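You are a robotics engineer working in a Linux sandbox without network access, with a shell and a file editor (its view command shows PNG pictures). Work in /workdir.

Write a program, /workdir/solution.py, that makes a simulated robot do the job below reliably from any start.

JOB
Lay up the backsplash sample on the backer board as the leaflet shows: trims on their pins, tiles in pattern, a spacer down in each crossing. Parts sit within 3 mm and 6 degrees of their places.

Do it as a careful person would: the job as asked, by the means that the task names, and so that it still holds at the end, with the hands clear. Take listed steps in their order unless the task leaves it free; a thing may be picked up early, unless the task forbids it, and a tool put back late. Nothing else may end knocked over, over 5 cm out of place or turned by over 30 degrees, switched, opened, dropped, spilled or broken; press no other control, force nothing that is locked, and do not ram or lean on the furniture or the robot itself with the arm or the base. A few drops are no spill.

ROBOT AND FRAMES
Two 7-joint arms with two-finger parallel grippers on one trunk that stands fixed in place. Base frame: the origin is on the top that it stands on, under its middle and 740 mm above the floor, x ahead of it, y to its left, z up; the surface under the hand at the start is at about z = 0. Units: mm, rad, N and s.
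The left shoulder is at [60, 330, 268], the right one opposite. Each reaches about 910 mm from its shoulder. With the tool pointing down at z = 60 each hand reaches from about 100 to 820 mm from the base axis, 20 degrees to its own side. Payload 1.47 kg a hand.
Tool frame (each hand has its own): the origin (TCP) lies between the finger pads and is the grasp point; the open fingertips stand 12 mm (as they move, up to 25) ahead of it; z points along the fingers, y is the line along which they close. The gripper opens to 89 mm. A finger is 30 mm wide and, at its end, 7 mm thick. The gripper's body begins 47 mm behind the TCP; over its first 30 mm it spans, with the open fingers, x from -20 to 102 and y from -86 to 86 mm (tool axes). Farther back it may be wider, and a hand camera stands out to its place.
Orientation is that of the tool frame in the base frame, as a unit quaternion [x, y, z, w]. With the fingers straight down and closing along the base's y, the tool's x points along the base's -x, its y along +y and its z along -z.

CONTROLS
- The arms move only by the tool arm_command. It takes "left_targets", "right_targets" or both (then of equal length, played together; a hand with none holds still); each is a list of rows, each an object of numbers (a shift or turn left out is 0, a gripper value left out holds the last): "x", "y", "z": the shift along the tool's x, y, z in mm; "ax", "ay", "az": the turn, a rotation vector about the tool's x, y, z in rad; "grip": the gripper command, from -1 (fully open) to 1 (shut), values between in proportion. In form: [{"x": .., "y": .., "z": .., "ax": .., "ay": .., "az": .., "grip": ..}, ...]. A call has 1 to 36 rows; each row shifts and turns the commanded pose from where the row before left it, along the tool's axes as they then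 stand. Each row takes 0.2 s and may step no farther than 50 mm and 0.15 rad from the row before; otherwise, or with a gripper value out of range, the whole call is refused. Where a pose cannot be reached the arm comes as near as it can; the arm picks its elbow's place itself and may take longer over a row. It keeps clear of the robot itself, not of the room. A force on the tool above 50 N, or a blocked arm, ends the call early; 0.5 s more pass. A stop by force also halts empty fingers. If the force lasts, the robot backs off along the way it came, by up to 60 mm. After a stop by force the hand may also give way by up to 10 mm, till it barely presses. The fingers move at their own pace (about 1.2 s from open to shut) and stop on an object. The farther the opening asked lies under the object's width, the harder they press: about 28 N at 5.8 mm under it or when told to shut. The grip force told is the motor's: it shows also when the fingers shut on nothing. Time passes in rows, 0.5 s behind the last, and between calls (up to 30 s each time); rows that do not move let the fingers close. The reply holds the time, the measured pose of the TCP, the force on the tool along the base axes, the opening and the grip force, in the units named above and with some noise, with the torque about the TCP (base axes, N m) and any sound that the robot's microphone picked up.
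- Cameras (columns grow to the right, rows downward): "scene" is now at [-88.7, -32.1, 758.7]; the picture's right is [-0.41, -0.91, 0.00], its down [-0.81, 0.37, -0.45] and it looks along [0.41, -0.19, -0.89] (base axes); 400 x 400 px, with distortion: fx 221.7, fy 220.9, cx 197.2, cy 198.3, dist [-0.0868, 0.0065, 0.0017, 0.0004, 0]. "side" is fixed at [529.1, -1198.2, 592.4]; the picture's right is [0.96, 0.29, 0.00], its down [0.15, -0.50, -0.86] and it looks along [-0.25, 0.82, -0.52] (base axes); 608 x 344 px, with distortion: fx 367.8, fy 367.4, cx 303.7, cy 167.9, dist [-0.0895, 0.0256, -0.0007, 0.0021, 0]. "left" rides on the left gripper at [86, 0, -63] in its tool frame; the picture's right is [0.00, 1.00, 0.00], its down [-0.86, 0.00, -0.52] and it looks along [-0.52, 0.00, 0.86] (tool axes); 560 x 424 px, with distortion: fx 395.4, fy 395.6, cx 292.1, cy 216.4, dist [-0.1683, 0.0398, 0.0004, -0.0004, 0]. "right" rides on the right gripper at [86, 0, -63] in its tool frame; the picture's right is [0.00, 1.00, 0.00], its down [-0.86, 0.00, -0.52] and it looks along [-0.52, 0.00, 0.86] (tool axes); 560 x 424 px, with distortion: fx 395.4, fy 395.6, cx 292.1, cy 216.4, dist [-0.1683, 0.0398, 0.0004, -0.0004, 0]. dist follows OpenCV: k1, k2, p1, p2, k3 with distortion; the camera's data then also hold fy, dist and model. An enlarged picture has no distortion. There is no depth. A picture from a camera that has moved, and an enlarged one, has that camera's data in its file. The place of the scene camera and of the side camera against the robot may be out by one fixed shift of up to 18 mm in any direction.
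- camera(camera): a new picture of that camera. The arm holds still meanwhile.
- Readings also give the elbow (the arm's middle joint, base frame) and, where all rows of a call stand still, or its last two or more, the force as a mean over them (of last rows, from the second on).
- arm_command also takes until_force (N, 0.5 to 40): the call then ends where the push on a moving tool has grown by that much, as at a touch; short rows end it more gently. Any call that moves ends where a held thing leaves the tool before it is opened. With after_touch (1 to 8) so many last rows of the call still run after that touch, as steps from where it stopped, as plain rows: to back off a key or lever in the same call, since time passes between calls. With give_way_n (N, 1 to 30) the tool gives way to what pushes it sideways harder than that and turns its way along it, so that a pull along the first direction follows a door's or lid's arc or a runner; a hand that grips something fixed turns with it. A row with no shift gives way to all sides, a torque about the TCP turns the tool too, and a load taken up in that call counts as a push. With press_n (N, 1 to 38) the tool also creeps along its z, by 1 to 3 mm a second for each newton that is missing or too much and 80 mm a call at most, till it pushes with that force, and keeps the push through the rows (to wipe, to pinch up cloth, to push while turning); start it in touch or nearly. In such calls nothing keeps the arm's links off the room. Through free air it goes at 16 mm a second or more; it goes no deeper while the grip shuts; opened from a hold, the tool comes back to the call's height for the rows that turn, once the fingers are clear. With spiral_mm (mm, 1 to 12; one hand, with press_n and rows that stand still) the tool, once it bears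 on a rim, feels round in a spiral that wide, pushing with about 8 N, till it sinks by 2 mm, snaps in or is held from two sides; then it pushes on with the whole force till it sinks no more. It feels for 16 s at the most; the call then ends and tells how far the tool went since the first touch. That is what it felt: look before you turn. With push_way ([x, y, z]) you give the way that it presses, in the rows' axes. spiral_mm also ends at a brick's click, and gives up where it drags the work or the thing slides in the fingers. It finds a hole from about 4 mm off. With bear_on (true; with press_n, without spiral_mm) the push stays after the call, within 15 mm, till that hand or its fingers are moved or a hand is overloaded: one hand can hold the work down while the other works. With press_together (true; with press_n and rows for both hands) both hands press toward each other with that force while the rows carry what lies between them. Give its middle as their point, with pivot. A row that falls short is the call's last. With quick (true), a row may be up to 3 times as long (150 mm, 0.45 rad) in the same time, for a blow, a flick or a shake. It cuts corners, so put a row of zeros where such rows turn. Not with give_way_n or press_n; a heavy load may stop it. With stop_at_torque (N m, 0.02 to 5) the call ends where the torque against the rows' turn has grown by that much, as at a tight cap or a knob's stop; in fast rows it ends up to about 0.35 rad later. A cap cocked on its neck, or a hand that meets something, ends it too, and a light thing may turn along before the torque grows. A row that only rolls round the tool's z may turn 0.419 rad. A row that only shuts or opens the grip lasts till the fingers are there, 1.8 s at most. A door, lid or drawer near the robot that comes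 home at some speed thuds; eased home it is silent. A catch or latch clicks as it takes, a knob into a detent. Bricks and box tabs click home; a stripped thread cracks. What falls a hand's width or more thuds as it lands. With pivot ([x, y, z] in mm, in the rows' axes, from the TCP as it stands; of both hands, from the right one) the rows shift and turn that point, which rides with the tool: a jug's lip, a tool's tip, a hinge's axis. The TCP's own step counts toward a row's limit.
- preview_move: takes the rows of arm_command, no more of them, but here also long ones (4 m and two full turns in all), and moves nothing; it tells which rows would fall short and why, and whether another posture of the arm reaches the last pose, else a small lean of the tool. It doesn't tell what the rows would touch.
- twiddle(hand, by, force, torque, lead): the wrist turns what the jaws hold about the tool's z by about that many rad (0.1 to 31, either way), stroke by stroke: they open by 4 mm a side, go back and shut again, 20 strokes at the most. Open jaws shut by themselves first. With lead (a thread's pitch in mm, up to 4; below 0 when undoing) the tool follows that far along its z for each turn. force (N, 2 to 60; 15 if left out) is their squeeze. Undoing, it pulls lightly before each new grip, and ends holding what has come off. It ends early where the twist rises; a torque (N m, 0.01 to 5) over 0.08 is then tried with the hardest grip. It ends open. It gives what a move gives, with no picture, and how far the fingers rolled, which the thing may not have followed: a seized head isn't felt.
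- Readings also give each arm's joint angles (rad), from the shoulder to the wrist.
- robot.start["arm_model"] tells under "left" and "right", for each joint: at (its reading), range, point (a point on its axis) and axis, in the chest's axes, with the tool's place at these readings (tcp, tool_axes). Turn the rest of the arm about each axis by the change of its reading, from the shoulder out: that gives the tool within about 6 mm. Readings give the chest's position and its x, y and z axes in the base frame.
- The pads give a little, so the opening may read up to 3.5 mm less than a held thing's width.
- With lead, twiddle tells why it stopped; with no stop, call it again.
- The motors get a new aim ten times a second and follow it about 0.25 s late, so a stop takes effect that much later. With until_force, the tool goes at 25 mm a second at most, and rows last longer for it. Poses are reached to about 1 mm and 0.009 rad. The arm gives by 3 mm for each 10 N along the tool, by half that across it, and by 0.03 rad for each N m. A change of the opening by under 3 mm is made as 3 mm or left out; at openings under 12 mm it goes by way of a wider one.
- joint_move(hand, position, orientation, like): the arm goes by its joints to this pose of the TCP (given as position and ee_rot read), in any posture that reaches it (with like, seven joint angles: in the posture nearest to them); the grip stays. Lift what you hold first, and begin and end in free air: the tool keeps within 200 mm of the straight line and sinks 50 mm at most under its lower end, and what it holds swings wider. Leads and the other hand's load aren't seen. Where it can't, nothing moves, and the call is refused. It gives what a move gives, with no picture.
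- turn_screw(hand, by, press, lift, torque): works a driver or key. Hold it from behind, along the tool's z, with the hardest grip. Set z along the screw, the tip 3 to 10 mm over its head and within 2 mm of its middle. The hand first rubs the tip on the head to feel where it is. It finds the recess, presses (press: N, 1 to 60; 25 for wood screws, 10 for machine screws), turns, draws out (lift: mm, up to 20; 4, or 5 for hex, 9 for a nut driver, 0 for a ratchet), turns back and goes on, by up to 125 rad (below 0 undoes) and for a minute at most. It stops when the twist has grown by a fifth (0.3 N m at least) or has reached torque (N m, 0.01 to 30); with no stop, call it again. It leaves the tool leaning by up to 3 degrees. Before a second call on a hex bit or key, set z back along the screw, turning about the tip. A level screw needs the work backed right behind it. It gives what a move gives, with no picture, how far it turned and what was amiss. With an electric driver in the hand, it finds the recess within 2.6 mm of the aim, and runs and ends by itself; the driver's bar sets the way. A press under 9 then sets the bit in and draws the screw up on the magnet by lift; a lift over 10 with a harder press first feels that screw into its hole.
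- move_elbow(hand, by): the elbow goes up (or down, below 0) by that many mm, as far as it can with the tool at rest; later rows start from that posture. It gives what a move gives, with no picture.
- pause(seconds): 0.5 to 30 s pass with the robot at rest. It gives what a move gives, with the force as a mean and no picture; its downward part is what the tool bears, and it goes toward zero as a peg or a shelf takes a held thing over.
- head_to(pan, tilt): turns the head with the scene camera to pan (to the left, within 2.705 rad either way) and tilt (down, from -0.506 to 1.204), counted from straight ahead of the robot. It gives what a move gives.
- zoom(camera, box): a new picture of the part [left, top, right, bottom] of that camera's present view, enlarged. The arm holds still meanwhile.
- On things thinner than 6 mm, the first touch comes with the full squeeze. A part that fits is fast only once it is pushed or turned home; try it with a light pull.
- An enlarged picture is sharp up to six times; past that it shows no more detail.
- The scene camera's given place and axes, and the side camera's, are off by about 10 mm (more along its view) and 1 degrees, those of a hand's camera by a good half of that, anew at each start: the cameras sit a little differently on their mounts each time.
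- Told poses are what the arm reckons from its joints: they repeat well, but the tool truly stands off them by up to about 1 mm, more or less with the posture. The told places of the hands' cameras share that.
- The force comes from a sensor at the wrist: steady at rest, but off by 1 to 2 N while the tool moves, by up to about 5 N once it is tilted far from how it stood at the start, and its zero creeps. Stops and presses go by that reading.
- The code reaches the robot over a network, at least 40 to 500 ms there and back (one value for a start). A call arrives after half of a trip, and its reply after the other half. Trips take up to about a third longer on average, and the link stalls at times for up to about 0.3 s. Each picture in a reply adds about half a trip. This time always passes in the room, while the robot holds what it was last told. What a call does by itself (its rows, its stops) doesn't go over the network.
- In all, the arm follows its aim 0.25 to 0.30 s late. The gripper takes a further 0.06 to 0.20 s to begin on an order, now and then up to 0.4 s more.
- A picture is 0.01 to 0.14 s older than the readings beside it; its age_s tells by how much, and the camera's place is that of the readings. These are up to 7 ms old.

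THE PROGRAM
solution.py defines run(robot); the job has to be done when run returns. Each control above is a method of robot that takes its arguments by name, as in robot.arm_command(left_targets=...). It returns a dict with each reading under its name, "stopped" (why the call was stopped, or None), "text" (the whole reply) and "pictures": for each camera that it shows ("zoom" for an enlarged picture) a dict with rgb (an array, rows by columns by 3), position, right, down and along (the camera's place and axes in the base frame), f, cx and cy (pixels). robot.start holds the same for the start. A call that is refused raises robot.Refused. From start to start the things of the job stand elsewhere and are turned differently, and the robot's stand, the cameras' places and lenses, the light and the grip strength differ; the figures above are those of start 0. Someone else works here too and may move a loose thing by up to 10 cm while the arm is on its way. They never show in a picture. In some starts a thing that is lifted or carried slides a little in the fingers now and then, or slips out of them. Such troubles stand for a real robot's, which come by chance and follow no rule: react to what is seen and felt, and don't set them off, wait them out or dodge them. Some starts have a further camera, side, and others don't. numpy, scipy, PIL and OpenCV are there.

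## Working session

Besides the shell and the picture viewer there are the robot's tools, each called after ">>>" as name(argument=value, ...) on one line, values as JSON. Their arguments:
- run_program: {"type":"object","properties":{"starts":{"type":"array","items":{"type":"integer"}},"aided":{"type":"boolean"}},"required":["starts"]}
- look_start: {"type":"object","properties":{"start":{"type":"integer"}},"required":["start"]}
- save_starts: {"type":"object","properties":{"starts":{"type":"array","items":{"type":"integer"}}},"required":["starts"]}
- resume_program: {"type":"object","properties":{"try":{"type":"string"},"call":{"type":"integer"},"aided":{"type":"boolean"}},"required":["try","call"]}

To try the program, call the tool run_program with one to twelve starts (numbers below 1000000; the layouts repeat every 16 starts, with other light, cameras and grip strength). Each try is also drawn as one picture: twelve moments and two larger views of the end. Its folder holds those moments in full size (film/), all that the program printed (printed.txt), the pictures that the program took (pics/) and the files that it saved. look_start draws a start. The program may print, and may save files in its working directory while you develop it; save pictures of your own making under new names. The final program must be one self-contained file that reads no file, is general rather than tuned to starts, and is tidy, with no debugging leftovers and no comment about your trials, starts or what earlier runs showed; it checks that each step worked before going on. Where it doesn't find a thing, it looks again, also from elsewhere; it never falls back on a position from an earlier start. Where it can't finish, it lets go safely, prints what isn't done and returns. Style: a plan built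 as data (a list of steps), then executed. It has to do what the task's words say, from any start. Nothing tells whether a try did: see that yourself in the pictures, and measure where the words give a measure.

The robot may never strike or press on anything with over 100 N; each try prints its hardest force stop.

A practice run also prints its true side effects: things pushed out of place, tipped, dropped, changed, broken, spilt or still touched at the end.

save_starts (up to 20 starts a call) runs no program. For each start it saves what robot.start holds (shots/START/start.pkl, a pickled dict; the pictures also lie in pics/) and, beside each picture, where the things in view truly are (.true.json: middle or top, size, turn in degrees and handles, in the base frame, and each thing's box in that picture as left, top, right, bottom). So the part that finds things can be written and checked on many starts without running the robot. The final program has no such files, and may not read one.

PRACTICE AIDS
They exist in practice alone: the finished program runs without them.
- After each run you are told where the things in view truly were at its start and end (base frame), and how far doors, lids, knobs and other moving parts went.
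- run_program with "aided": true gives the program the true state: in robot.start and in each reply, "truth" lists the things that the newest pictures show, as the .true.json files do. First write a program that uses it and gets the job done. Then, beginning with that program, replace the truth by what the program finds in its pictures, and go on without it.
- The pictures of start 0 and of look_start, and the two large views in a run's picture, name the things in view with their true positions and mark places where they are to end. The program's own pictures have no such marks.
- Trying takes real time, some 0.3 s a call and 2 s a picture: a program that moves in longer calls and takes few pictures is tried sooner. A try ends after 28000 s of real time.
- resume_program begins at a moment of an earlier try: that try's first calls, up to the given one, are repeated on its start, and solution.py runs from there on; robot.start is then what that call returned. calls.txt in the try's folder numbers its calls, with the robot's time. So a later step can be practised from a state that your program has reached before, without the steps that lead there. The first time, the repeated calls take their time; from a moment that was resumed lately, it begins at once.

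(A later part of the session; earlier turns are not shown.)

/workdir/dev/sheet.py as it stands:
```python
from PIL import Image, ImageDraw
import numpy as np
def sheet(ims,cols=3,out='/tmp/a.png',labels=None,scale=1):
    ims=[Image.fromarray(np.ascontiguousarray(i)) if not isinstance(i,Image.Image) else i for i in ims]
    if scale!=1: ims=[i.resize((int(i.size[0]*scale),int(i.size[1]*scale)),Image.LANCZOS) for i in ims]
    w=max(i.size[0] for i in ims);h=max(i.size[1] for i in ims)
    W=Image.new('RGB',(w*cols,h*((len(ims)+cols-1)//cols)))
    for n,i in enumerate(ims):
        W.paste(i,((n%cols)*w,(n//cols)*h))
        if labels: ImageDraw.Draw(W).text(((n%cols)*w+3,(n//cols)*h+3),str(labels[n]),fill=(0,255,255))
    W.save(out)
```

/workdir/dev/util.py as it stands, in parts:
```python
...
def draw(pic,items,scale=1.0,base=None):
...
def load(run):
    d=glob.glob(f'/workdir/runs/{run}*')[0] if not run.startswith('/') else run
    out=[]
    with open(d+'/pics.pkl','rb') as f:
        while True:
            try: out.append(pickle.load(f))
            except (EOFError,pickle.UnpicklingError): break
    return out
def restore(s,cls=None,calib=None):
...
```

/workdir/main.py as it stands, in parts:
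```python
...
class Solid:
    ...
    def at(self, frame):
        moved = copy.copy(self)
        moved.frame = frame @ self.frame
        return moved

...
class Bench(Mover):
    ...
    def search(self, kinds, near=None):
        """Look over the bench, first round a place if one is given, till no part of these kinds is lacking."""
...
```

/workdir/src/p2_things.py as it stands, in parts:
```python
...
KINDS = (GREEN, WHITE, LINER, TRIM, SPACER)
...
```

View /tmp/v.png

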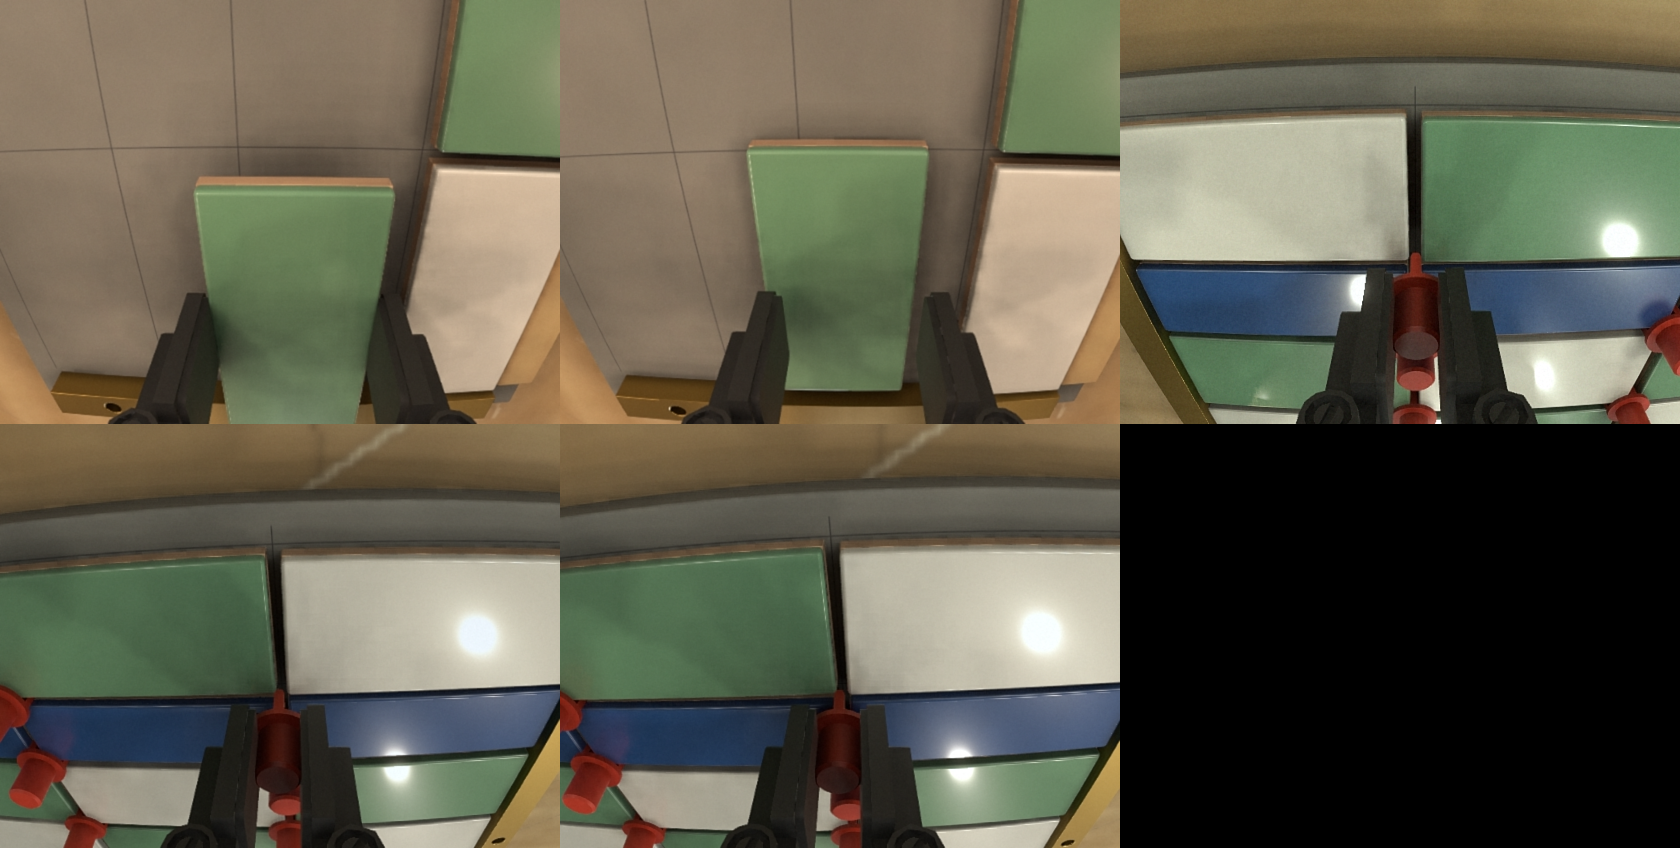

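```bash
cd /workdir && cat > dev/holds.py <<'EOF'
import sys,re,glob
for run in sys.argv[2:]:
  for d in sorted(glob.glob(f'/workdir/runs/{run}*')):
    print(d[-12:]); cur=None
    for l in open(d+'/log.txt'):
        m=re.search(r'pick_up (.*?) \(.*hold (\([^)]*\))',l)
        if m:
            if cur: print('  ',cur[:250])
            cur=f"{l[1:7]} {m[1][:5]} {m[2]}:" if (m[1]=='spacer')==(sys.argv[1]=='s') else None
        m=re.search(r'in_hand (#\d+) hold \(([^)]*)\) (\S+)',l)
        if m and cur: cur+=f" | {m[1]} {m[2].replace(' y',' ').replace('tilt','t')} {m[3]}"
        if cur and 'feel_down by 15' in l: cur+=' v'+l.split('short ')[1].split()[0]
        if cur and 'left the tool' in l: cur+=' LOST'
    if cur: print('  ',cur[:250])
EOF
python3 dev/holds.py s 012_start20[0-46] | cut -c1-215
```

```text
012_start200
    923.8 space (0.0,0.0,37.1 y45.0): | #158 -0.4,-0.4,37.1 45.1 45/46 v4.8
    951.5 space (0.0,0.0,37.1 y135.0): | #162 0.5,-0.3,37.1 134.6 43/46 v4.3
    983.8 space (0.0,0.0,37.1 y45.0): | #166 -0.2,-0.1,37.1 44.8 44/44 v3.4
   1009.1 space (0.0,0.0,37.1 y90.0): | #170 0.5,0.8,37.1 90.3 41/41 v3.1
   1038.2 space (0.0,0.0,37.1 y0.0): | #174 0.7,-0.2,37.1 -0.9 28/42 v2.9
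   1069.6 space (0.0,5.6,38.9 y90.0 tilt0.0,12.6): | #178 -1.4,4.8,39.2 104.3 t0.0,12.6 51/56 | #179 -1.6,5.6,39.9 105.0 t0.0,12.6 50/58 v2.2
012_start201
   1198.7 space (0.0,0.0,37.1 y45.0): | #218 0.1,0.1,37.1 44.1 43/43 v2.7
   1224.3 space (0.0,0.0,37.1 y0.0): | #222 0.6,0.2,37.1 15.2 41/43 | #223 7.6,2.2,40.1 16.8 t0.3,7.1 35/45 | #224 7.9,2.2,39.9 17.0 t0.3,7.1 37/46 v2.3
   1254.4 space (0.0,0.0,37.1 y0.0): | #228 0.1,-0.2,37.1 -0.1 43/44 v4.3
   1280.2 space (0.0,0.0,37.1 y-90.0): | #232 -0.6,-1.1,37.6 -90.0 t0.2,3.6 39/44 | #233 -0.7,-1.4,37.6 -89.9 t0.2,3.6 37/44 v3.5
   1306.0 space (0.0,0.0,37.1 y0.0): | #237 -7.3,0.5,27.9 -0.3 36/46
   1601.0 space (0.0,0.0,37.1 y0.0): | #280 -7.4,-0.1,27.8 -0.5 35/47
   1782.7 space (0.0,0.0,37.1 y45.0): | #309 1.0,-0.3,37.1 30.4 46/48 | #310 0.9,0.1,37.1 30.7 43/44 v2.9
012_start202
   1052.9 space (0.0,0.0,37.1 y45.0): | #141 -0.2,4.1,37.7 45.6 t-1.6,3.9 52/59 | #142 -0.3,3.9,37.7 44.6 t-1.6,3.9 55/57 v3.6
   1084.5 space (0.0,0.0,37.1 y90.0): | #146 -1.4,-0.5,37.1 91.4 37/54 v11.0 | #147 -3.0,1.8,36.9 86.5 t-0.8,3.9 55/63 | #148 -2.9,1.2,37.0 86.9 t-0.8,3.9 58/70 v12.1 | #149 -2.9,1.1,37.0 87.2 t-0.8,3.9 55/70 v12.5 
   1134.3 space (0.0,0.0,37.1 y-135.0): | #154 -3.6,-1.3,38.1 -135.2 t0.5,3.6 57/57 | #155 -3.8,-1.2,38.1 -135.1 t0.5,3.6 56/57 v3.2
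   1168.4 space (0.0,0.0,37.1 y0.0): | #159 0.1,0.6,37.1 -0.0 31/44 v3.3
   1200.4 space (0.0,0.0,37.1 y0.0): | #163 0.9,-0.7,37.1 9.1 21/44 | #164 -0.7,-0.3,37.1 3.0 40/46 | #165 -0.4,0.0,37.1 3.7 33/45 v4.2
   1587.0 space (-3.9,-3.9,38.9 y-135.0 tilt0.0,12.6): | #226 -3.8,-2.7,39.0 -136.5 t0.0,12.6 49/52 v3.3
012_start203
    704.7 space (0.0,0.0,37.1 y0.0): | #131 -0.1,-0.1,37.1 -0.9 40/42 v12.3 | #132 0.7,-0.2,37.1 -0.2 40/43 v4.1
    729.7 space (0.0,0.0,37.1 y0.0): | #136 1.5,0.2,37.3 -0.8 t0.1,3.5 43/46 | #137 1.1,0.5,37.3 -0.7 t0.1,3.5 43/44 v4.2
    754.5 space (0.0,0.0,37.1 y90.0): | #141 -0.6,0.8,37.1 90.5 43/44 v3.8
    773.0 space (0.0,0.0,37.1 y45.0): | #145 -0.8,0.2,37.1 46.0 47/47 v3.6
    794.5 space (0.0,0.0,37.1 y90.0): | #149 -0.5,-0.2,37.1 90.5 45/45 v3.3
    817.5 space (0.0,0.0,37.1 y0.0): | #153 0.1,1.1,35.2 -0.4 t-0.3,4.8 48/61 | #154 0.6,1.1,35.4 -0.5 t-0.3,4.8 48/59 v14.0 | #155 0.9,1.2,35.7 -1.5 t-0.3,4.8 34/49 v13.5 | #156 -2.2,1.7,33.8 -4.6 t-0.1,1.1 31/44 |
    914.6 space (0.0,0.0,37.1 y0.0): | #177 0.6,1.3,35.4 -0.9 t-0.4,4.9 40/59 | #178 0.9,0.9,35.8 -2.1 t-0.4,4.9 30/47 v14.2 | #179 1.1,1.0,36.0 -2.7 t-0.4,4.9 33/47 v13.5 | #180 -3.8,1.7,31.1 -2.9 t-0.5,3.7 39/58 |
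    967.3 space (0.0,0.0,37.1 y0.0): | #187 -0.5,1.2,34.3 -1.1 t-0.4,4.2 47/58 | #188 -6.1,2.1,28.7 -3.1 t-0.6,-1.7 39/55
   1009.2 space (0.0,0.0,37.1 y-90.0): | #194 0.0,-0.3,37.1 -91.4 35/42 v2.7
012_start204
   1545.6 space (0.0,0.0,37.1 y45.0): | #181 -0.7,-1.3,37.1 45.3 47/49 v4.1
   1570.1 space (0.0,0.0,37.1 y45.0): | #185 -1.0,-1.2,37.1 44.5 44/49 v11.4 | #186 -0.4,-0.1,37.1 45.1 44/47 v3.7
   1603.7 space (0.0,0.0,37.1 y0.0): | #190 -0.9,-0.4,37.1 -3.1 30/43 | #191 -0.5,-0.2,37.1 -2.2 28/41 v4.7
   1641.1 space (0.0,0.0,37.1 y0.0): | #195 0.1,-0.2,37.1 -0.8 31/44 v3.3
   1664.5 space (0.0,0.0,37.1 y0.0): | #199 -4.1,1.1,30.2 -4.1 t-0.7,4.8 43/57 | #200 -3.9,0.9,30.4 -3.7 t-0.7,4.8 38/54
012_start206
    846.8 space (0.0,0.0,37.1 y90.0): | #140 -2.0,2.2,38.0 88.6 t-1.2,4.6 51/56 | #141 -1.9,2.4,38.0 88.8 t-1.2,4.6 48/56 v11.7 | #142 -2.2,3.0,37.9 89.0 t-1.2,4.6 49/55 v10.9 | #143 -2.0,5.3,38.6 88.2 t-0.8,8.1 57/
    894.8 space (0.0,0.0,37.1 y-135.0): | #149 0.2,1.1,37.1 -135.4 47/47 | #150 -0.4,1.2,37.1 -134.0 56/56 v4.6
    924.9 space (0.0,0.0,37.1 y90.0): | #154 -0.5,-0.4,37.1 90.0 38/41 v4.3
    961.0 space (0.0,0.0,37.1 y90.0): | #158 -0.1,0.9,37.7 89.9 t-0.1,3.9 44/46 | #159 -0.2,1.4,37.7 89.9 t-0.1,3.9 42/46 | #160 -0.3,1.2,37.7 89.9 t-0.1,3.9 45/46 v3.1
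    987.7 space (0.0,0.0,37.1 y45.0): | #164 -0.6,-1.0,37.1 45.6 43/48 v3.8
   1016.2 space (0.0,0.0,37.1 y0.0): | #168 -1.2,-1.3,32.5 3.7 t0.3,4.6 39/55 | #169 -5.2,-1.7,27.5 4.3 t0.6,6.9 38/56
   1069.6 space (0.0,0.0,37.1 y0.0): | #177 -0.9,-1.3,32.5 3.8 t0.5,5.7 41/56 | #178 -7.8,-2.0,25.5 6.1 t0.3,3.3 37/55
```

```bash
cd /workdir && for s in 200 201 202 204 207; do grep -B4 "SETBACK a finger" runs/012_start$s/log.txt | grep "arm_c.*until_force\|feel_down\|enter" | sed -e 's/ q \[[^]]*\]//' -e 's/  */ /g' -e 's/ (right hand).*//' -e 's/ (left hand).*//' -e 's/\[cpu.*//' | cut -c1-170 | awk -v s=$s '{print s, $0}'; done | grep -v "^202 \[1[345]" | head -60
```

```text
200 [ 679.8 c468] . arm_c r 10 (76.2,136.0,29.7 y-57.6) w 62.0 F [0.6, -0.1, 0.7] {'until_force': 5} STOP stopped in row 10
200 [ 679.8 c468] feel_down by 28.0 short 4.2 
201 [ 550.3 c400] . arm_c r 10 (480.1,-381.3,45.2 y-85.5) w 46.4 F [0.9, 0.0, 1.0] {'until_force': 5} STOP stopped in row 6
201 [ 550.3 c400] feel_down by 28.0 short 18.0 
201 [ 617.8 c454] . arm_c r 10 (480.0,-381.8,45.3 y94.2) w 46.1 F [0.8, -0.7, 1.2] {'until_force': 5} STOP stopped in row 6
201 [ 617.8 c454] feel_down by 28.0 short 18.1 
201 [ 838.2 c632] . arm_c r 10 (450.1,-85.9,33.4 y-80.9) w 61.5 F [0.7, -0.2, 1.1] {'until_force': 5} STOP stopped in row 9
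201 [ 838.2 c632] feel_down by 28.0 short 7.9 
202 [1240.8 c746] . arm_c r 10 (574.3,-141.2,66.1 y-99.2 tilt-0.0,12.7) w 26.3 F [0.8, 0.1, 1.1] {'until_force': 5} STOP stopped in row 2
202 [1240.8 c746] feel_down by 28.0 short 27.2 
202 [1286.0 c771] . arm_c r 10 (575.3,-140.6,63.5 y-99.2 tilt0.1,12.7) w 25.5 F [0.0, -0.9, 0.4] {'until_force': 5} STOP stopped in row 4
202 [1286.0 c771] feel_down by 28.0 short 24.6 
204 [ 821.6 c601] . arm_c l 10 (171.6,247.7,47.2 y-104.5) w 62.2 F [-0.3, 0.5, -0.3] {'until_force': 5} 
204 [ 821.6 c601] feel_down by 28.0 short 21.7 
204 [ 907.9 c679] . arm_c l 10 (172.2,248.2,48.2 y-104.8) w 62.2 F [0.0, 0.4, -0.4] {'until_force': 5} 
204 [ 907.9 c679] feel_down by 28.0 short 22.7 
204 [1010.6 c769] . arm_c l 10 (172.0,246.8,46.0 y-104.8) w 62.5 F [0.1, 0.3, -0.5] {'until_force': 5} 
204 [1010.6 c769] feel_down by 28.0 short 20.5 
204 [1225.0 c962] . arm_c l 10 (171.8,246.9,46.9 y-104.8) w 62.2 F [0.0, -0.1, -0.7] {'until_force': 5} 
204 [1225.0 c962] feel_down by 28.0 short 21.4 
204 [1299.9 c1045] . arm_c l 10 (172.3,248.8,47.8 y-104.7) w 62.2 F [0.0, 0.3, -0.4] {'until_force': 5} 
204 [1299.9 c1045] feel_down by 28.0 short 22.3 
207 [ 621.7 c491] . arm_c r 10 (455.6,-467.0,35.5 y47.4) w 45.9 F [-0.4, 0.2, 1.2] {'until_force': 5} STOP stopped in row 9
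207 [ 621.7 c491] feel_down by 28.0 short 8.3 
207 [ 636.9 c506] . arm_c r 10 (456.5,-466.4,35.6 y47.6) w 46.5 F [-0.4, 0.3, 0.7] {'until_force': 5} STOP stopped in row 9
207 [ 636.9 c506] feel_down by 28.0 short 8.4 
207 [ 983.2 c818] . arm_c r 10 (107.3,-444.9,45.6 y-17.6) w 45.9 F [-0.2, 0.0, 0.0] {'until_force': 5} 
207 [ 983.2 c818] feel_down by 28.0 short 18.4 
207 [1203.9 c1025] . arm_c r 10 (108.0,-445.5,44.9 y-17.6) w 45.5 F [0.5, -0.1, -0.5] {'until_force': 5} 
207 [1203.9 c1025] feel_down by 28.0 short 17.7 
207 [1446.1 c1246] . arm_c r 10 (108.0,-445.7,44.4 y-17.5) w 45.9 F [0.0, -0.1, -0.4] {'until_force': 5} 
207 [1446.1 c1246] feel_down by 28.0 short 17.2 
207 [1633.4 c1445] . arm_c r 10 (107.3,-444.9,46.5 y-17.6) w 45.5 F [0.3, -0.1, -0.2] {'until_force': 5} 
207 [1633.4 c1445] feel_down by 28.0 short 19.3 
207 [2037.8 c1810] . arm_c r 10 (108.3,-446.0,44.2 y-17.6) w 45.5 F [0.2, -0.4, -0.2] {'until_force': 5} 
207 [2037.8 c1810] feel_down by 28.0 short 17.0 
207 [2390.9 c2115] . arm_c r 10 (107.0,-445.7,45.7 y-17.4) w 45.5 F [0.0, -0.5, 0.1] {'until_force': 5} 
207 [2390.9 c2115] feel_down by 28.0 short 18.5 
207 [2466.9 c2173] . arm_c r 10 (107.7,-445.9,45.3 y-17.6) w 45.9 F [0.2, -0.4, 0.4] {'until_force': 5} 
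207 [2466.9 c2173] feel_down by 28.0 short 18.1 
207 [2494.2 c2200] . arm_c r 10 (108.7,-446.2,43.5 y-17.4) w 46.5 F [0.0, -0.7, 0.4] {'until_force': 5} 
207 [2494.2 c2200] feel_down by 28.0 short 16.3 
207 [2524.6 c2230] . arm_c r 10 (108.6,-446.2,41.6 y-17.6) w 40.3 F [0.0, -0.6, 0.3] {'until_force': 5} 
207 [2524.6 c2230] feel_down by 28.0 short 14.4 
```

```bash
cd /workdir && awk '{t=substr($0,2,6)+0; if(t>=805&&t<=823) print}' runs/012_start204/log.txt | sed -e 's/  */ /g' | cut -c1-220; echo; awk '{t=substr($0,2,6)+0; if(t>=965&&t<=984) print}' runs/012_start207/log.txt | sed -e 's/  */ /g' | cut -c1-220; grep -A3 "^ *c\?818\b" runs/012_start207/calls.txt | cut -c1-400 | head; python3 -c "
import pickle
s=pickle.load(open('shots/0/start.pkl','rb')); print(s['arm_model']['right']['range'])"
```

```text
[ 805.4 c586] . arm_c l 1 (182.2,258.8,110.5 y75.7) w 62.2 F [-0.1, 0.8, -0.4] q [-0.33, -0.56, 0.58, 2.85, -2.74, -0.82, -1.93] 
[ 806.4 c587] . arm_c l 1 (172.5,247.8,100.0 y75.7) w 62.2 F [-0.2, 0.5, -0.2] q [-0.24, -0.54, 0.6, 2.87, -2.72, -0.78, -1.84] 
[ 806.4 c588] PREVIEW left hand would fall short: row 3 (row 3: the arm would meet the robot's body; short by 22.0 mm and 0.0 rad; another posture of the arm reaches the last pose)
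[ 810.6 c589] . joint l 0 (442.0,101.6,435.1 y57.8 tilt-74.0,-58.7) w 62.2 F [-0.8, -0.2, -0.9] q [0.48, -0.52, 0.07, 2.87, 0.02, -0.77, 0.29] dq 0.03 
[ 810.6 c590] REFUSED joint_move it found no way there; nothing moved
[ 810.6 c590] travel FAILED left (176.3,263.0,100.0 y-104.5) [ 1.24 -0.51 -0.49 2.88 2.8 -0.75 2.38] [cpu 0.01]
[ 810.6 c591] REFUSED joint_move it found no way there; nothing moved
[ 810.6 c591] travel FAILED left (176.3,263.0,100.0 y-104.5) [-0.2 -0.51 0.49 2.88 -2.8 -0.75 1.3 ] [cpu 0.00]
[ 815.2 c592] . joint l 0 (172.3,248.7,100.0 y-104.4) w 62.2 F [-0.3, 0.4, -0.5] q [1.27, -0.47, -0.45, 2.86, 2.84, -0.74, 2.4] dq 0.08 
[ 815.2 c593] enter 32 routes -> left cost 2.5 (172.5,248.5,100.0 y-104.5) (172.5,248.5,25.5 y-104.5) (172.5,248.5,70.5 y-104.5) (283.2,93.5,70.5 y-44.4) (283.2,93.5,40.5 y-44.4) (283.2,93.5,25.5 y-44.4) [cpu 0.85]
[ 815.2 c594] picture #122 left [cpu 0.02]
[ 815.2 c594] note wanted (176.0,263.4,0.0 y75.4) #122 green:1 white:1 blue :0 trim:0 space:6 [cpu 0.04]
[ 816.7 c595] . arm_c l 1 (173.6,252.3,100.0 y-104.5) w 62.2 F [0.0, 0.1, -0.6] q [1.26, -0.48, -0.46, 2.86, 2.83, -0.74, 2.4] 
[ 817.6 c596] . arm_c l 1 (172.2,248.9,100.0 y-104.5) w 62.2 F [-0.2, 0.4, -0.5] q [1.27, -0.47, -0.45, 2.86, 2.84, -0.74, 2.4] 
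[ 817.6 c597] enter 32 routes -> left cost 2.5 (172.2,248.9,100.0 y-104.6) (172.2,248.9,25.5 y-104.6) (172.2,248.9,70.5 y-104.6) (283.2,93.5,70.5 y-44.4) (283.2,93.5,40.5 y-44.4) (283.2,93.5,25.5 y-44.4) [cpu 0.05]
[ 818.9 c598] . arm_c l 2 (172.7,248.5,53.1 y-104.5) w 62.2 F [-0.1, 0.4, -0.2] q [1.3, -0.28, -0.52, 2.89, 2.86, -0.51, 2.36] 
[ 818.9 c599] picture #123 left [cpu 0.02]
[ 818.9 c599] note wanted (175.8,262.2,0.0 y75.3) #123 green:1 white:1 blue :0 trim:0 space:6 [cpu 0.04]
[ 820.1 c600] . arm_c l 1 (172.4,247.5,53.3 y-104.5) w 62.2 F [-0.2, 0.4, 0.1] q [1.3, -0.28, -0.52, 2.89, 2.86, -0.51, 2.36] 
[ 821.6 c601] . arm_c l 10 (171.6,247.7,47.2 y-104.5) w 62.2 F [-0.3, 0.5, -0.3] q [1.3, -0.26, -0.52, 2.9, 2.87, -0.48, 2.35] {'until_force': 5} 
[ 821.6 c601] feel_down by 28.0 short 21.7 [cpu 0.00]
[ 821.6 c601] SETBACK a finger met something on its way down
[ 822.8 c602] . arm_c l 2 (171.9,248.2,99.9 y-104.5) w 62.2 F [0.0, 0.4, -0.4] q [1.29, -0.48, -0.46, 2.86, 2.84, -0.74, 2.42] 

[ 965.4 c796] . arm_c r 1 (103.2,-444.3,99.4 y-17.7) w 39.9 F [-0.1, 0.0, -0.3] q [-0.54, -0.56, -0.44, 2.92, 2.82, -0.76, 2.78] 
[ 965.4 c796] enter 32 routes -> NONE [cpu 0.17]
[ 967.0 c797] . arm_c r 1 (102.3,-443.9,99.3 y-17.7) w 45.9 F [0.0, -0.1, -0.2] q [-0.54, -0.56, -0.44, 2.92, 2.81, -0.77, 2.78] 
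[ 967.8 c798] . arm_c r 1 (107.2,-445.1,99.2 y-17.6) w 45.9 F [-0.1, 0.2, -0.1] q [-0.52, -0.54, -0.43, 2.91, 2.83, -0.76, 2.78] 
[ 967.8 c799] PREVIEW right hand would fall short: row 3 (row 3: the arm would meet the robot's body; short by 20.0 mm and 0.0 rad; another posture of the arm reaches the last pose)
[ 969.3 c800] . arm_c r 1 (102.9,-444.2,99.1 y-17.6) w 39.9 F [-0.1, 0.1, 0.0] q [-0.54, -0.56, -0.44, 2.92, 2.82, -0.76, 2.78] 
[ 970.7 c801] . arm_c r 1 (102.4,-444.1,99.3 y-17.6) w 45.9 F [-0.1, 0.2, 0.1] q [-0.54, -0.56, -0.44, 2.92, 2.81, -0.77, 2.78] 
[ 972.1 c802] . arm_c r 1 (107.1,-445.1,99.5 y-17.6) w 39.9 F [-0.3, 0.2, -0.1] q [-0.53, -0.54, -0.43, 2.91, 2.83, -0.76, 2.78] 
[ 972.1 c803] PREVIEW right hand would fall short: row 3 (row 3: the arm would meet the robot's body; short by 20.0 mm and 0.0 rad; another posture of the arm reaches the last pose)
[ 973.4 c804] . arm_c r 1 (107.1,-445.1,99.5 y-17.6) w 45.9 F [-0.3, 0.2, -0.1] q [-0.53, -0.54, -0.43, 2.91, 2.83, -0.76, 2.78] 
[ 973.4 c805] enter 32 routes -> right cost 6.6 (107.7,-445.9,100.0 y-17.6) (107.7,-445.9,27.2 y-17.6) (107.7,-445.9,72.2 y-17.6) (228.0,-602.3,72.2 y-89.7) (228.0,-602.3,42.2 y-89.7) (228.0,-602.3,27.2 y-89.7) [cpu 0.14
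[ 973.4 c806] picture #164 right [cpu 0.02]
[ 973.4 c806] note wanted (78.8,-436.5,0.0 y162.4) #164 green:1 white:2 blue :1 trim:0 space:6 [cpu 0.04]
[ 974.4 c807] . arm_c r 1 (103.1,-444.0,99.2 y-17.7) w 45.9 F [-0.1, 0.2, 0.1] q [-0.54, -0.56, -0.44, 2.92, 2.82, -0.76, 2.77] 
[ 975.2 c808] . arm_c r 1 (107.3,-444.9,99.0 y-17.6) w 45.9 F [-0.2, 0.2, 0.1] q [-0.53, -0.54, -0.43, 2.91, 2.83, -0.76, 2.78] 
[ 975.2 c809] PREVIEW right hand would fall short: row 3 (row 3: the arm would meet the robot's body; short by 20.0 mm and 0.0 rad; another posture of the arm reaches the last pose)
[ 976.7 c810] . arm_c r 1 (103.3,-444.0,100.0 y-17.6) w 39.9 F [-0.3, 0.1, 0.2] q [-0.54, -0.56, -0.43, 2.92, 2.82, -0.77, 2.77] 
[ 978.1 c811] . arm_c r 1 (102.2,-443.6,99.9 y-17.6) w 45.9 F [-0.3, 0.1, 0.0] q [-0.54, -0.56, -0.43, 2.92, 2.82, -0.77, 2.77] 
[ 979.5 c812] . arm_c r 1 (107.2,-444.9,99.8 y-17.6) w 39.9 F [-0.2, 0.2, 0.0] q [-0.53, -0.54, -0.43, 2.91, 2.83, -0.76, 2.78] 
[ 979.5 c813] PREVIEW right hand would fall short: row 3 (row 3: the arm would meet the robot's body; short by 20.0 mm and 0.0 rad; another posture of the arm reaches the last pose)
[ 980.6 c814] . arm_c r 1 (107.2,-444.9,99.8 y-17.6) w 45.9 F [-0.3, 0.1, 0.0] q [-0.53, -0.54, -0.43, 2.91, 2.83, -0.76, 2.78] 
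[ 980.6 c815] enter 32 routes -> right cost 6.6 (107.4,-445.6,100.0 y-17.6) (107.4,-445.6,27.2 y-17.6) (107.4,-445.6,72.2 y-17.6) (228.0,-602.3,72.2 y-89.7) (228.0,-602.3,42.2 y-89.7) (228.0,-602.3,27.2 y-89.7) [cpu 0.14
[ 981.6 c816] . arm_c r 2 (107.1,-445.0,54.7 y-17.6) w 45.9 F [-0.1, 0.2, 0.3] q [-0.5, -0.35, -0.49, 2.94, 2.82, -0.53, 2.76] 
[ 981.6 c817] picture #165 right [cpu 0.02]
[ 981.6 c817] note wanted (79.1,-436.8,0.0 y162.4) #165 green:1 white:2 blue :1 trim:0 space:6 [cpu 0.04]
[ 983.2 c818] . arm_c r 10 (107.3,-444.9,45.6 y-17.6) w 45.9 F [-0.2, 0.0, 0.0] q [-0.49, -0.31, -0.51, 2.95, 2.82, -0.48, 2.75] {'until_force': 5} 
[ 983.2 c818] feel_down by 28.0 short 18.4 [cpu 0.00]
[ 983.2 c818] SETBACK a finger met something on its way down
818 1106.0 s joint_move
819 1107.2 s arm_command
820 1108.3 s arm_command
821 1109.4 s arm_command
[[-3.05433, 3.05433], [-2.02458, 2.05949], [-3.05433, 3.05433], [-0.05236, 3.15905], [-3.05433, 3.05433], [-1.65806, 3.10669], [-3.05433, 3.05433]]
```

```bash
cd /workdir && V=1 W=200 dev/L 012_start200 670 681; cat > dev/show.py <<'EOF'
import sys; sys.path.insert(0,'/workdir/dev')
from util import *
# usage: show.py run:n run:n ... ; draws known loose parts
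ims=[];lab=[];C={}
for a in sys.argv[1:]:
    run,n=a.split(':'); run=run if '_' in run else glob.glob(f'/workdir/runs/*_start{run}')[-1].split('/')[-1]
    if run not in C: C[run]={s['n']:s for s in load(run)}
    for k in n.split(','):
        b,pic=restore(C[run][int(k)]); nxt=C[run].get(int(k)+1,C[run][int(k)]); K={x.name:x for x in KINDS}
        items=[(K[nm].body.at(at),(255,0,255)) for nm,at,_ in nxt['loose']]+[(s,(0,255,255)) for s in b.tall[2:]]
        ims.append(draw(pic,items)); lab.append(f'{run[-3:]} #{k}')
sheet(ims,cols=min(3,len(ims)),out='/tmp/v.png',labels=lab)
EOF
V=1 W=200 dev/L 012_start202 1228 1241 | grep -v "^.*fit_b"; V=1 W=200 dev/L 012_start201 540 551;  V=1 W=200 dev/L 012_start201 830 839; V=1 W=200 dev/L 012_start207 612 622
```

```text
[ 672.9 c461] . joint r 0 (74.6,135.3,100.6 y-57.6) w 62.0 F [0.2, 0.1, 0.2] dq 0.00 
[ 672.9 c462] enter 64 routes -> right cost 1.7 (74.3,135.2,100.0 y-57.7) (74.3,135.2,25.5 y-57.7) (74.3,135.2,70.5 y-57.7) (400.8,-171.7,70.5 y-91.6) (400.8,-171.7,52.5 y-91.6) (400.8,-171.7,37.5 y-9
[ 672.9 c463] picture #112 right
[ 672.9 c463] note wanted (75.7,136.2,0.0 y122.5) #112 green:1 white:2 blue :0 trim:0 space:6
[ 674.7 c464] . arm_c r 1 (75.4,136.1,100.2 y-57.6) w 62.0 F [0.4, 0.3, 0.1] 
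[ 674.7 c465] enter 32 routes -> right cost 1.7 (75.7,136.2,100.0 y-57.5) (75.7,136.2,25.5 y-57.5) (75.7,136.2,70.5 y-57.5) (400.8,-171.7,70.5 y-91.6) (400.8,-171.7,52.5 y-91.6) (400.8,-171.7,37.5 y-9
[ 676.2 c466] . arm_c r 2 (76.2,135.8,53.1 y-57.6) w 62.0 F [0.6, 0.1, -0.2] 
[ 676.2 c467] picture #113 right
[ 676.2 c467] note wanted (76.0,135.8,0.0 y122.6) #113 green:1 white:2 blue :0 trim:0 space:6
[ 679.8 c468] . arm_c r 10 (76.2,136.0,29.7 y-57.6) w 62.0 F [0.6, -0.1, 0.7] {'until_force': 5} STOP stopped in row 10 (right hand): the force on the tool changed by as much as was asked; the command
[ 679.8 c468] feel_down by 28.0 short 4.2
[ 679.8 c468] SETBACK a finger met something on its way down
[ 681.0 c469] . arm_c r 2 (75.3,135.3,100.1 y-57.6) w 62.0 F [0.4, -0.2, -0.5] 
[1229.5 c737] . joint r 0 (398.4,-587.1,385.7 y-99.1) w 26.3 F [0.4, -0.4, 0.7] dq 0.00 
[1231.9 c738] . joint r 0 (478.7,-174.8,369.3 y-103.4) w 26.3 F [0.5, 0.4, 0.5] dq 0.08 
[1234.0 c739] . joint r 0 (572.7,-140.3,99.8 y-103.2 tilt-0.0,12.3) w 26.3 F [0.3, 0.1, 0.3] dq 0.04 
[1234.0 c740] enter 192 routes -> right cost 10.1 (572.9,-140.7,100.0 y-103.3 tilt0.0,12.6) (572.9,-140.7,38.9 y-103.3 tilt0.0,12.6) (572.9,-140.7,83.9 y-103.3 tilt0.0,12.6) (366.2,52.6,83.9 y-50.8 ti
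[1234.0 c741] picture #167 right
[1234.0 c741] note wanted (575.6,-135.7,0.0 y35.8) #167 green:0 white:0 blue :0 trim:1 space:1
[1236.7 c742] . arm_c r 1 (574.8,-141.1,100.0 y-99.2 tilt0.0,12.6) w 26.3 F [1.1, 0.8, 0.5] 
[1236.7 c743] enter 192 routes -> right cost 10.0 (574.7,-141.2,100.0 y-99.2 tilt-0.0,12.6) (574.7,-141.2,38.9 y-99.2 tilt-0.0,12.6) (574.7,-141.2,83.9 y-99.2 tilt-0.0,12.6) (358.3,53.4,83.9 y-140.8 t
[1238.5 c744] . arm_c r 1 (574.3,-141.0,67.2 y-99.1 tilt-0.0,12.7) w 26.3 F [0.7, 0.3, 0.4] 
[1238.5 c745] picture #168 right
[1238.5 c745] note wanted (575.3,-135.4,0.0 y35.5) #168 green:0 white:0 blue :0 trim:1 space:1
[1240.8 c746] . arm_c r 10 (574.3,-141.2,66.1 y-99.2 tilt-0.0,12.7) w 26.3 F [0.8, 0.1, 1.1] {'until_force': 5} STOP stopped in row 2 (right hand): the force on the tool changed by as much as was aske
[1240.8 c746] feel_down by 28.0 short 27.2
[1240.8 c746] SETBACK a finger met something on its way down
[ 544.6 c393] . joint r 0 (480.0,-382.0,99.8 y-85.7) w 46.4 F [0.7, -0.3, 0.1] dq 0.10 
[ 544.6 c394] enter 96 routes -> right cost 0.8 (479.8,-380.6,100.0 y-85.7) (479.8,-380.6,27.2 y-85.7) (479.8,-380.6,72.2 y-85.7) (352.7,-182.7,72.2 y-89.3) (352.7,-182.7,54.2 y-89.3) (352.7,-182.7,39
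[ 544.6 c395] picture #99 right
[ 544.6 c395] note wanted (479.6,-380.8,0.0 y94.4) #99 green:1 white:2 blue :3 trim:0 space:5
[ 546.3 c396] . arm_c r 1 (480.0,-381.9,99.7 y-85.5) w 46.4 F [0.8, -0.4, 0.2] 
[ 546.3 c397] enter 32 routes -> right cost 0.8 (479.6,-380.8,100.0 y-85.6) (479.6,-380.8,27.2 y-85.6) (479.6,-380.8,72.2 y-85.6) (352.7,-182.7,72.2 y-89.3) (352.7,-182.7,54.2 y-89.3) (352.7,-182.7,39
[ 547.8 c398] . arm_c r 2 (479.9,-381.3,55.0 y-85.5) w 46.4 F [0.8, -0.3, 0.2] 
[ 547.8 c399] picture #100 right
[ 547.8 c399] note wanted (479.8,-380.9,0.0 y94.3) #100 green:1 white:2 blue :3 trim:0 space:5
[ 550.3 c400] . arm_c r 10 (480.1,-381.3,45.2 y-85.5) w 46.4 F [0.9, 0.0, 1.0] {'until_force': 5} STOP stopped in row 6 (right hand): the force on the tool changed by as much as was asked; the command
[ 550.3 c400] feel_down by 28.0 short 18.0
[ 550.3 c400] SETBACK a finger met something on its way down
[ 830.2 c623] . arm_c r 2 (388.4,-156.0,77.6 y-89.4) w 0.0 F [1.2, -0.3, -0.1] 
[ 830.2 c623] enter 3 routes -> right cost 0.0 (387.6,-156.3,78.0 y-89.3)
[ 830.2 c624] picture #157 right
[ 830.2 c624] fit_board #157 hits 109/115 pin53 d [ 0.47 -1.43 0.12 0.15 -0.13 -0.13]
[ 830.2 c624] gauge #157 white tile (-108.5,76.5,12.0 y0.3) 88/88 pin19 TRUE [389.0, -182.0, 17.0] y90.0 t0
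[ 830.2 c624] lay ===== left white tile of row 4: (-108.5,76.5,12.0 y0.3) misfit 0.35
[ 832.2 c625] . arm_c r 4 (450.0,-81.4,99.6 y-82.1) w 61.5 F [1.1, -0.4, 0.3] 
[ 832.2 c626] enter 32 routes -> right cost 3.5 (449.3,-82.5,100.0 y-81.9) (449.3,-82.5,25.5 y-81.9) (449.3,-82.5,70.5 y-81.9) (401.5,-413.5,70.5 y90.7) (401.5,-413.5,52.5 y90.7) (401.5,-413.5,37.5 y9
[ 832.2 c627] picture #158 right
[ 832.2 c627] note wanted (451.5,-101.3,0.0 y98.9) #158 green:1 white:1 blue :0 trim:0 space:6
[ 833.9 c628] . arm_c r 1 (450.1,-85.8,99.4 y-80.9) w 61.5 F [0.9, -0.2, -0.1] 
[ 833.9 c629] enter 32 routes -> right cost 3.5 (449.2,-86.5,100.0 y-81.1) (449.2,-86.5,25.5 y-81.1) (449.2,-86.5,70.5 y-81.1) (401.5,-413.5,70.5 y90.7) (401.5,-413.5,52.5 y90.7) (401.5,-413.5,37.5 y9
[ 835.3 c630] . arm_c r 2 (449.7,-86.8,53.7 y-81.0) w 61.5 F [1.3, -0.5, 0.0] 
[ 835.3 c631] picture #159 right
[ 835.3 c631] note wanted (451.2,-101.2,0.0 y99.0) #159 green:1 white:1 blue :0 trim:0 space:6
[ 838.2 c632] . arm_c r 10 (450.1,-85.9,33.4 y-80.9) w 61.5 F [0.7, -0.2, 1.1] {'until_force': 5} STOP stopped in row 9 (right hand): the force on the tool changed by as much as was asked; the command
[ 838.2 c632] feel_down by 28.0 short 7.9
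[ 838.2 c632] SETBACK a finger met something on its way down
[ 612.6 c480] . arm_c r 4 (351.6,-328.9,169.8 y29.9) w 88.4 F [-0.3, 0.0, -0.1] 
[ 612.6 c480] enter 249 routes -> right cost -12.0 (352.0,-328.7,170.0 y30.0)
[ 612.6 c481] picture #129 right
[ 612.6 c481] fit_board #129 hits 634/744 pin257 d [-0.09 0.18 -0.2 0.17 0.14 -0.03]
[ 612.6 c481] note #129 green:1 white:2 blue :2 trim:0 space:7
[ 612.6 c481] doubtful_steps DOUBT []
[ 614.5 c482] . arm_c r 1 (351.8,-328.8,170.0 y30.0) w 45.9 F [-0.1, 0.1, -0.1] 
[ 616.1 c483] . joint r 0 (458.6,-464.6,100.4 y47.4) w 45.9 F [-0.1, -0.1, -0.1] dq 0.09 
[ 616.1 c484] enter 64 routes -> right cost 2.2 (458.1,-464.1,100.0 y47.5) (458.1,-464.1,27.2 y47.5) (458.1,-464.1,72.2 y47.5) (352.6,-385.5,72.2 y90.3) (352.6,-385.5,54.2 y90.3) (352.6,-385.5,39.2 y9
[ 616.1 c485] picture #130 right
[ 616.1 c485] note wanted (446.4,-477.1,0.0 y47.6) #130 green:1 white:2 blue :2 trim:0 space:6
[ 617.3 c486] . arm_c r 1 (457.0,-466.1,100.2 y47.4) w 45.9 F [-0.2, -0.1, -0.1] 
[ 617.3 c487] enter 32 routes -> right cost 2.2 (456.6,-466.1,100.0 y47.6) (456.6,-466.1,27.2 y47.6) (456.6,-466.1,72.2 y47.6) (352.6,-385.5,72.2 y90.3) (352.6,-385.5,54.2 y90.3) (352.6,-385.5,39.2 y9
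[ 618.3 c488] . arm_c r 2 (456.8,-466.1,55.3 y47.4) w 45.9 F [0.0, -0.3, -0.1] 
[ 618.3 c489] picture #131 right
[ 618.3 c489] note wanted (445.3,-477.8,0.0 y47.7) #131 green:1 white:2 blue :2 trim:0 space:6
[ 619.4 c490] . arm_c r 1 (455.7,-466.8,55.3 y47.4) w 45.9 F [-0.3, 0.1, 0.0] 
[ 621.7 c491] . arm_c r 10 (455.6,-467.0,35.5 y47.4) w 45.9 F [-0.4, 0.2, 1.2] {'until_force': 5} STOP stopped in row 9 (right hand): the force on the tool changed by as much as was asked; the command
[ 621.7 c491] feel_down by 28.0 short 8.3
[ 621.7 c491] SETBACK a finger met something on its way down
```

```bash
cd /workdir && python3 dev/show.py 200:113 202:167,168 201:100,159 207:131
```

```text
(no output)
```

View /tmp/v.png

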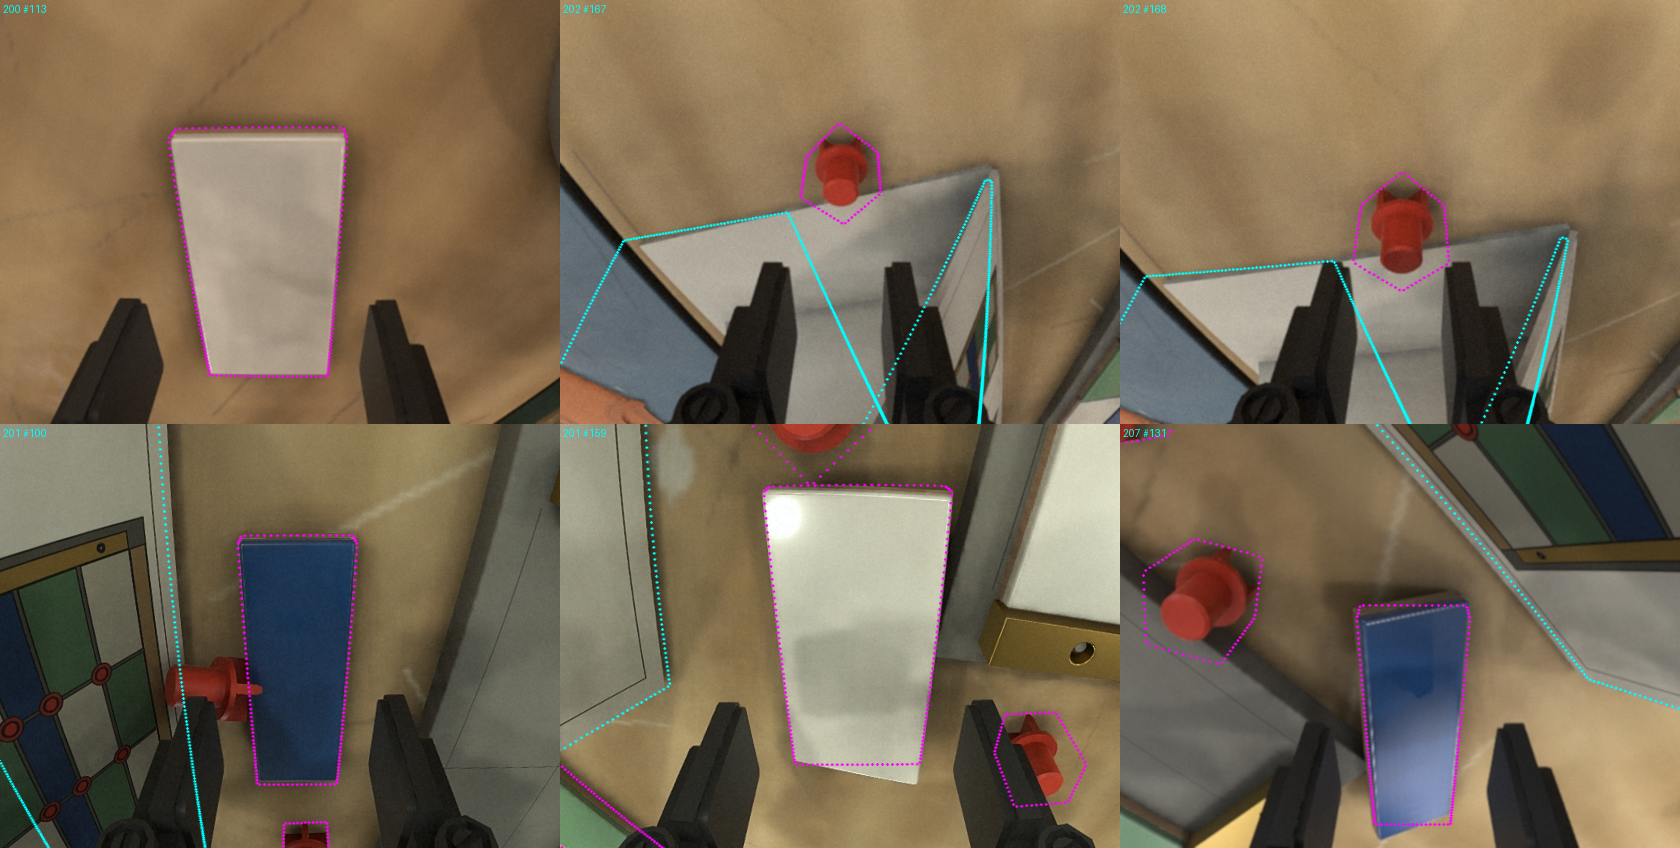

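```bash
cd /workdir && python3 dev/holds.py t 012_start20[1457] 010_start103 | awk '{ s=$0; gsub(/ y-?[0-9.]+\)/,")",s); print s}' | python3 -c "
import sys,re
for l in sys.stdin:
    if 'start' in l: print(l.strip()); continue
    h=re.search(r'\(([-\d.]+),([-\d.]+),([-\d.]+)',l); m=re.findall(r'#\d+ ([-\d.]+),([-\d.]+),([-\d.]+) ([-\d.]+)( t[-\d.,]+)?',l)
    d=[f'({float(x[0])-float(h[1]):.1f},{float(x[1])-float(h[2]):.1f},{float(x[2])-float(h[3]):.1f}{x[4]})' for x in m]
    print(l.split()[0][:-2],l.split()[1][:2],''.join(d[:3]),'LOST' if 'LOST' in l else '',end='; ')
"; grep -h "left the tool" runs/012_start20*/log.txt | head -2 | sed 's/.*STOP//'
```

```text
012_start201
128 tr (-0.2,0.2,0.0) ; 177 tr (-0.1,-0.1,0.0) ; 204 wh (1.4,0.3,0.0)(1.3,0.4,0.0) ; 240 wh (-1.1,-0.2,0.0) ; 286 gr (1.6,0.9,0.0)(1.4,-0.9,0.0)(1.7,-0.8,0.0) LOST; 338 gr (0.2,-0.4,0.0) ; 375 gr (-0.2,-0.5,0.0) ; 432 gr (-0.7,0.2,0.0) ; 473 wh (1.4,0.6,0.0) ; 519 bl  LOST; 572 bl (0.1,0.6,0.0) ; 644 bl (-2.0,-0.7,0.0) ; 692 bl (-2.6,-0.6,0.0) ; 734 bl (-1.1,-0.6,0.0) ; 768 wh  LOST; 807 wh (1.0,0.6,0.0) ; 889 wh (-13.7,-0.6,0.0)(-28.0,-2.1,-5.3 t0.8,2.0) ; 977 wh (0.2,-0.1,0.0) ; 1045 gr (-0.4,0.1,0.0) ; 1145 gr (-0.3,-0.5,0.0) ; 012_start204
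137 tr (0.0,0.1,0.0)(0.3,0.4,0.0) ; 173 tr (-0.4,-0.4,0.0) ; 200 wh (1.8,0.1,0.0)(2.0,0.3,0.0) ; 247 wh (-1.2,0.8,0.0) ; 303 gr (0.7,0.6,0.0) ; 338 gr (0.6,0.5,0.0) ; 373 gr  LOST; 411 gr (-1.6,0.6,0.0) ; 454 wh (1.1,1.0,0.0) ; 491 bl (1.0,0.5,0.0) ; 540 bl (-1.2,-0.1,0.0) ; 579 bl (-0.7,-0.1,0.0) ; 619 wh  LOST; 697 wh (1.1,-0.0,0.0) ; 1392 wh  ; 1422 wh (2.5,-0.6,0.0) ; 1494 gr (-0.2,0.3,0.0) ; 012_start205
119 tr (-0.5,0.2,0.0) ; 146 tr (-0.5,0.2,0.0) ; 172 wh  LOST; 197 wh (0.6,0.1,0.0) ; 230 wh (0.3,0.3,0.0) ; 281 gr (0.5,-1.2,0.0) ; 347 gr (0.9,-1.3,0.0) ; 396 gr  LOST; 427 gr  LOST; 459 gr (-0.4,-0.4,0.0) ; 504 wh (-1.2,-0.6,0.0) ; 555 bl (0.6,0.1,0.0) ; 598 bl (-0.9,0.0,0.0) ; 638 bl  LOST; 714 bl (0.6,-0.1,0.0) ; 753 wh  LOST; 012_start207
109 tr (0.3,-0.2,0.0) ; 134 tr (-0.6,0.0,0.0) ; 156 wh (0.9,0.4,0.0) ; 193 wh  LOST; 348 wh (-0.4,-0.1,0.0) ; 390 gr (1.0,1.2,0.0) ; 421 gr (0.6,1.2,0.0) ; 466 gr (-1.0,0.5,0.0) ; 508 wh (-0.6,0.6,0.0) ; 541 bl  LOST; 562 bl (1.8,0.4,0.0) ; 603 bl  LOST; 656 bl  ; 699 bl (-0.5,-0.5,3.3 t-0.1,-4.2)(0.1,-0.7,1.4)(-0.8,-0.5,3.1 t-0.1,-4.3) ; 741 bl (-0.9,0.4,0.0) ; 010_start103
131 tr (-0.3,-0.1,0.8) ; 162 tr (-0.6,0.2,1.3 t0.0,0.8) ; 224 wh  ; 256 wh (1.5,0.1,1.8) ; 306 wh (-1.6,0.7,0.9) ; 350 wh (-0.8,-0.0,1.3)(0.8,-0.4,1.4) ; 380 wh (1.8,0.3,0.7) ; 461 gr  LOST; 483 gr (-0.1,0.3,1.2) ; 532 gr (-0.9,-1.1,1.1) ; 553 gr (1.5,0.4,1.3) ; 616 gr  LOST; 634 gr (-0.1,-0.5,1.9) ; 684 gr (-1.1,-0.1,1.8) ; 724 wh  LOST; 741 wh (-1.8,-0.6,2.3 t-0.2,-0.7) ; 784 wh (1.7,0.0,-0.7) ; 816 bl (1.7,-0.1,2.0) ;  stopped in row 4 (left hand): the held thing left the tool; the commanded pose is now the measured one 
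 stopped in row 2 (left hand): the held thing left the tool; the commanded pose is now the measured one 
```

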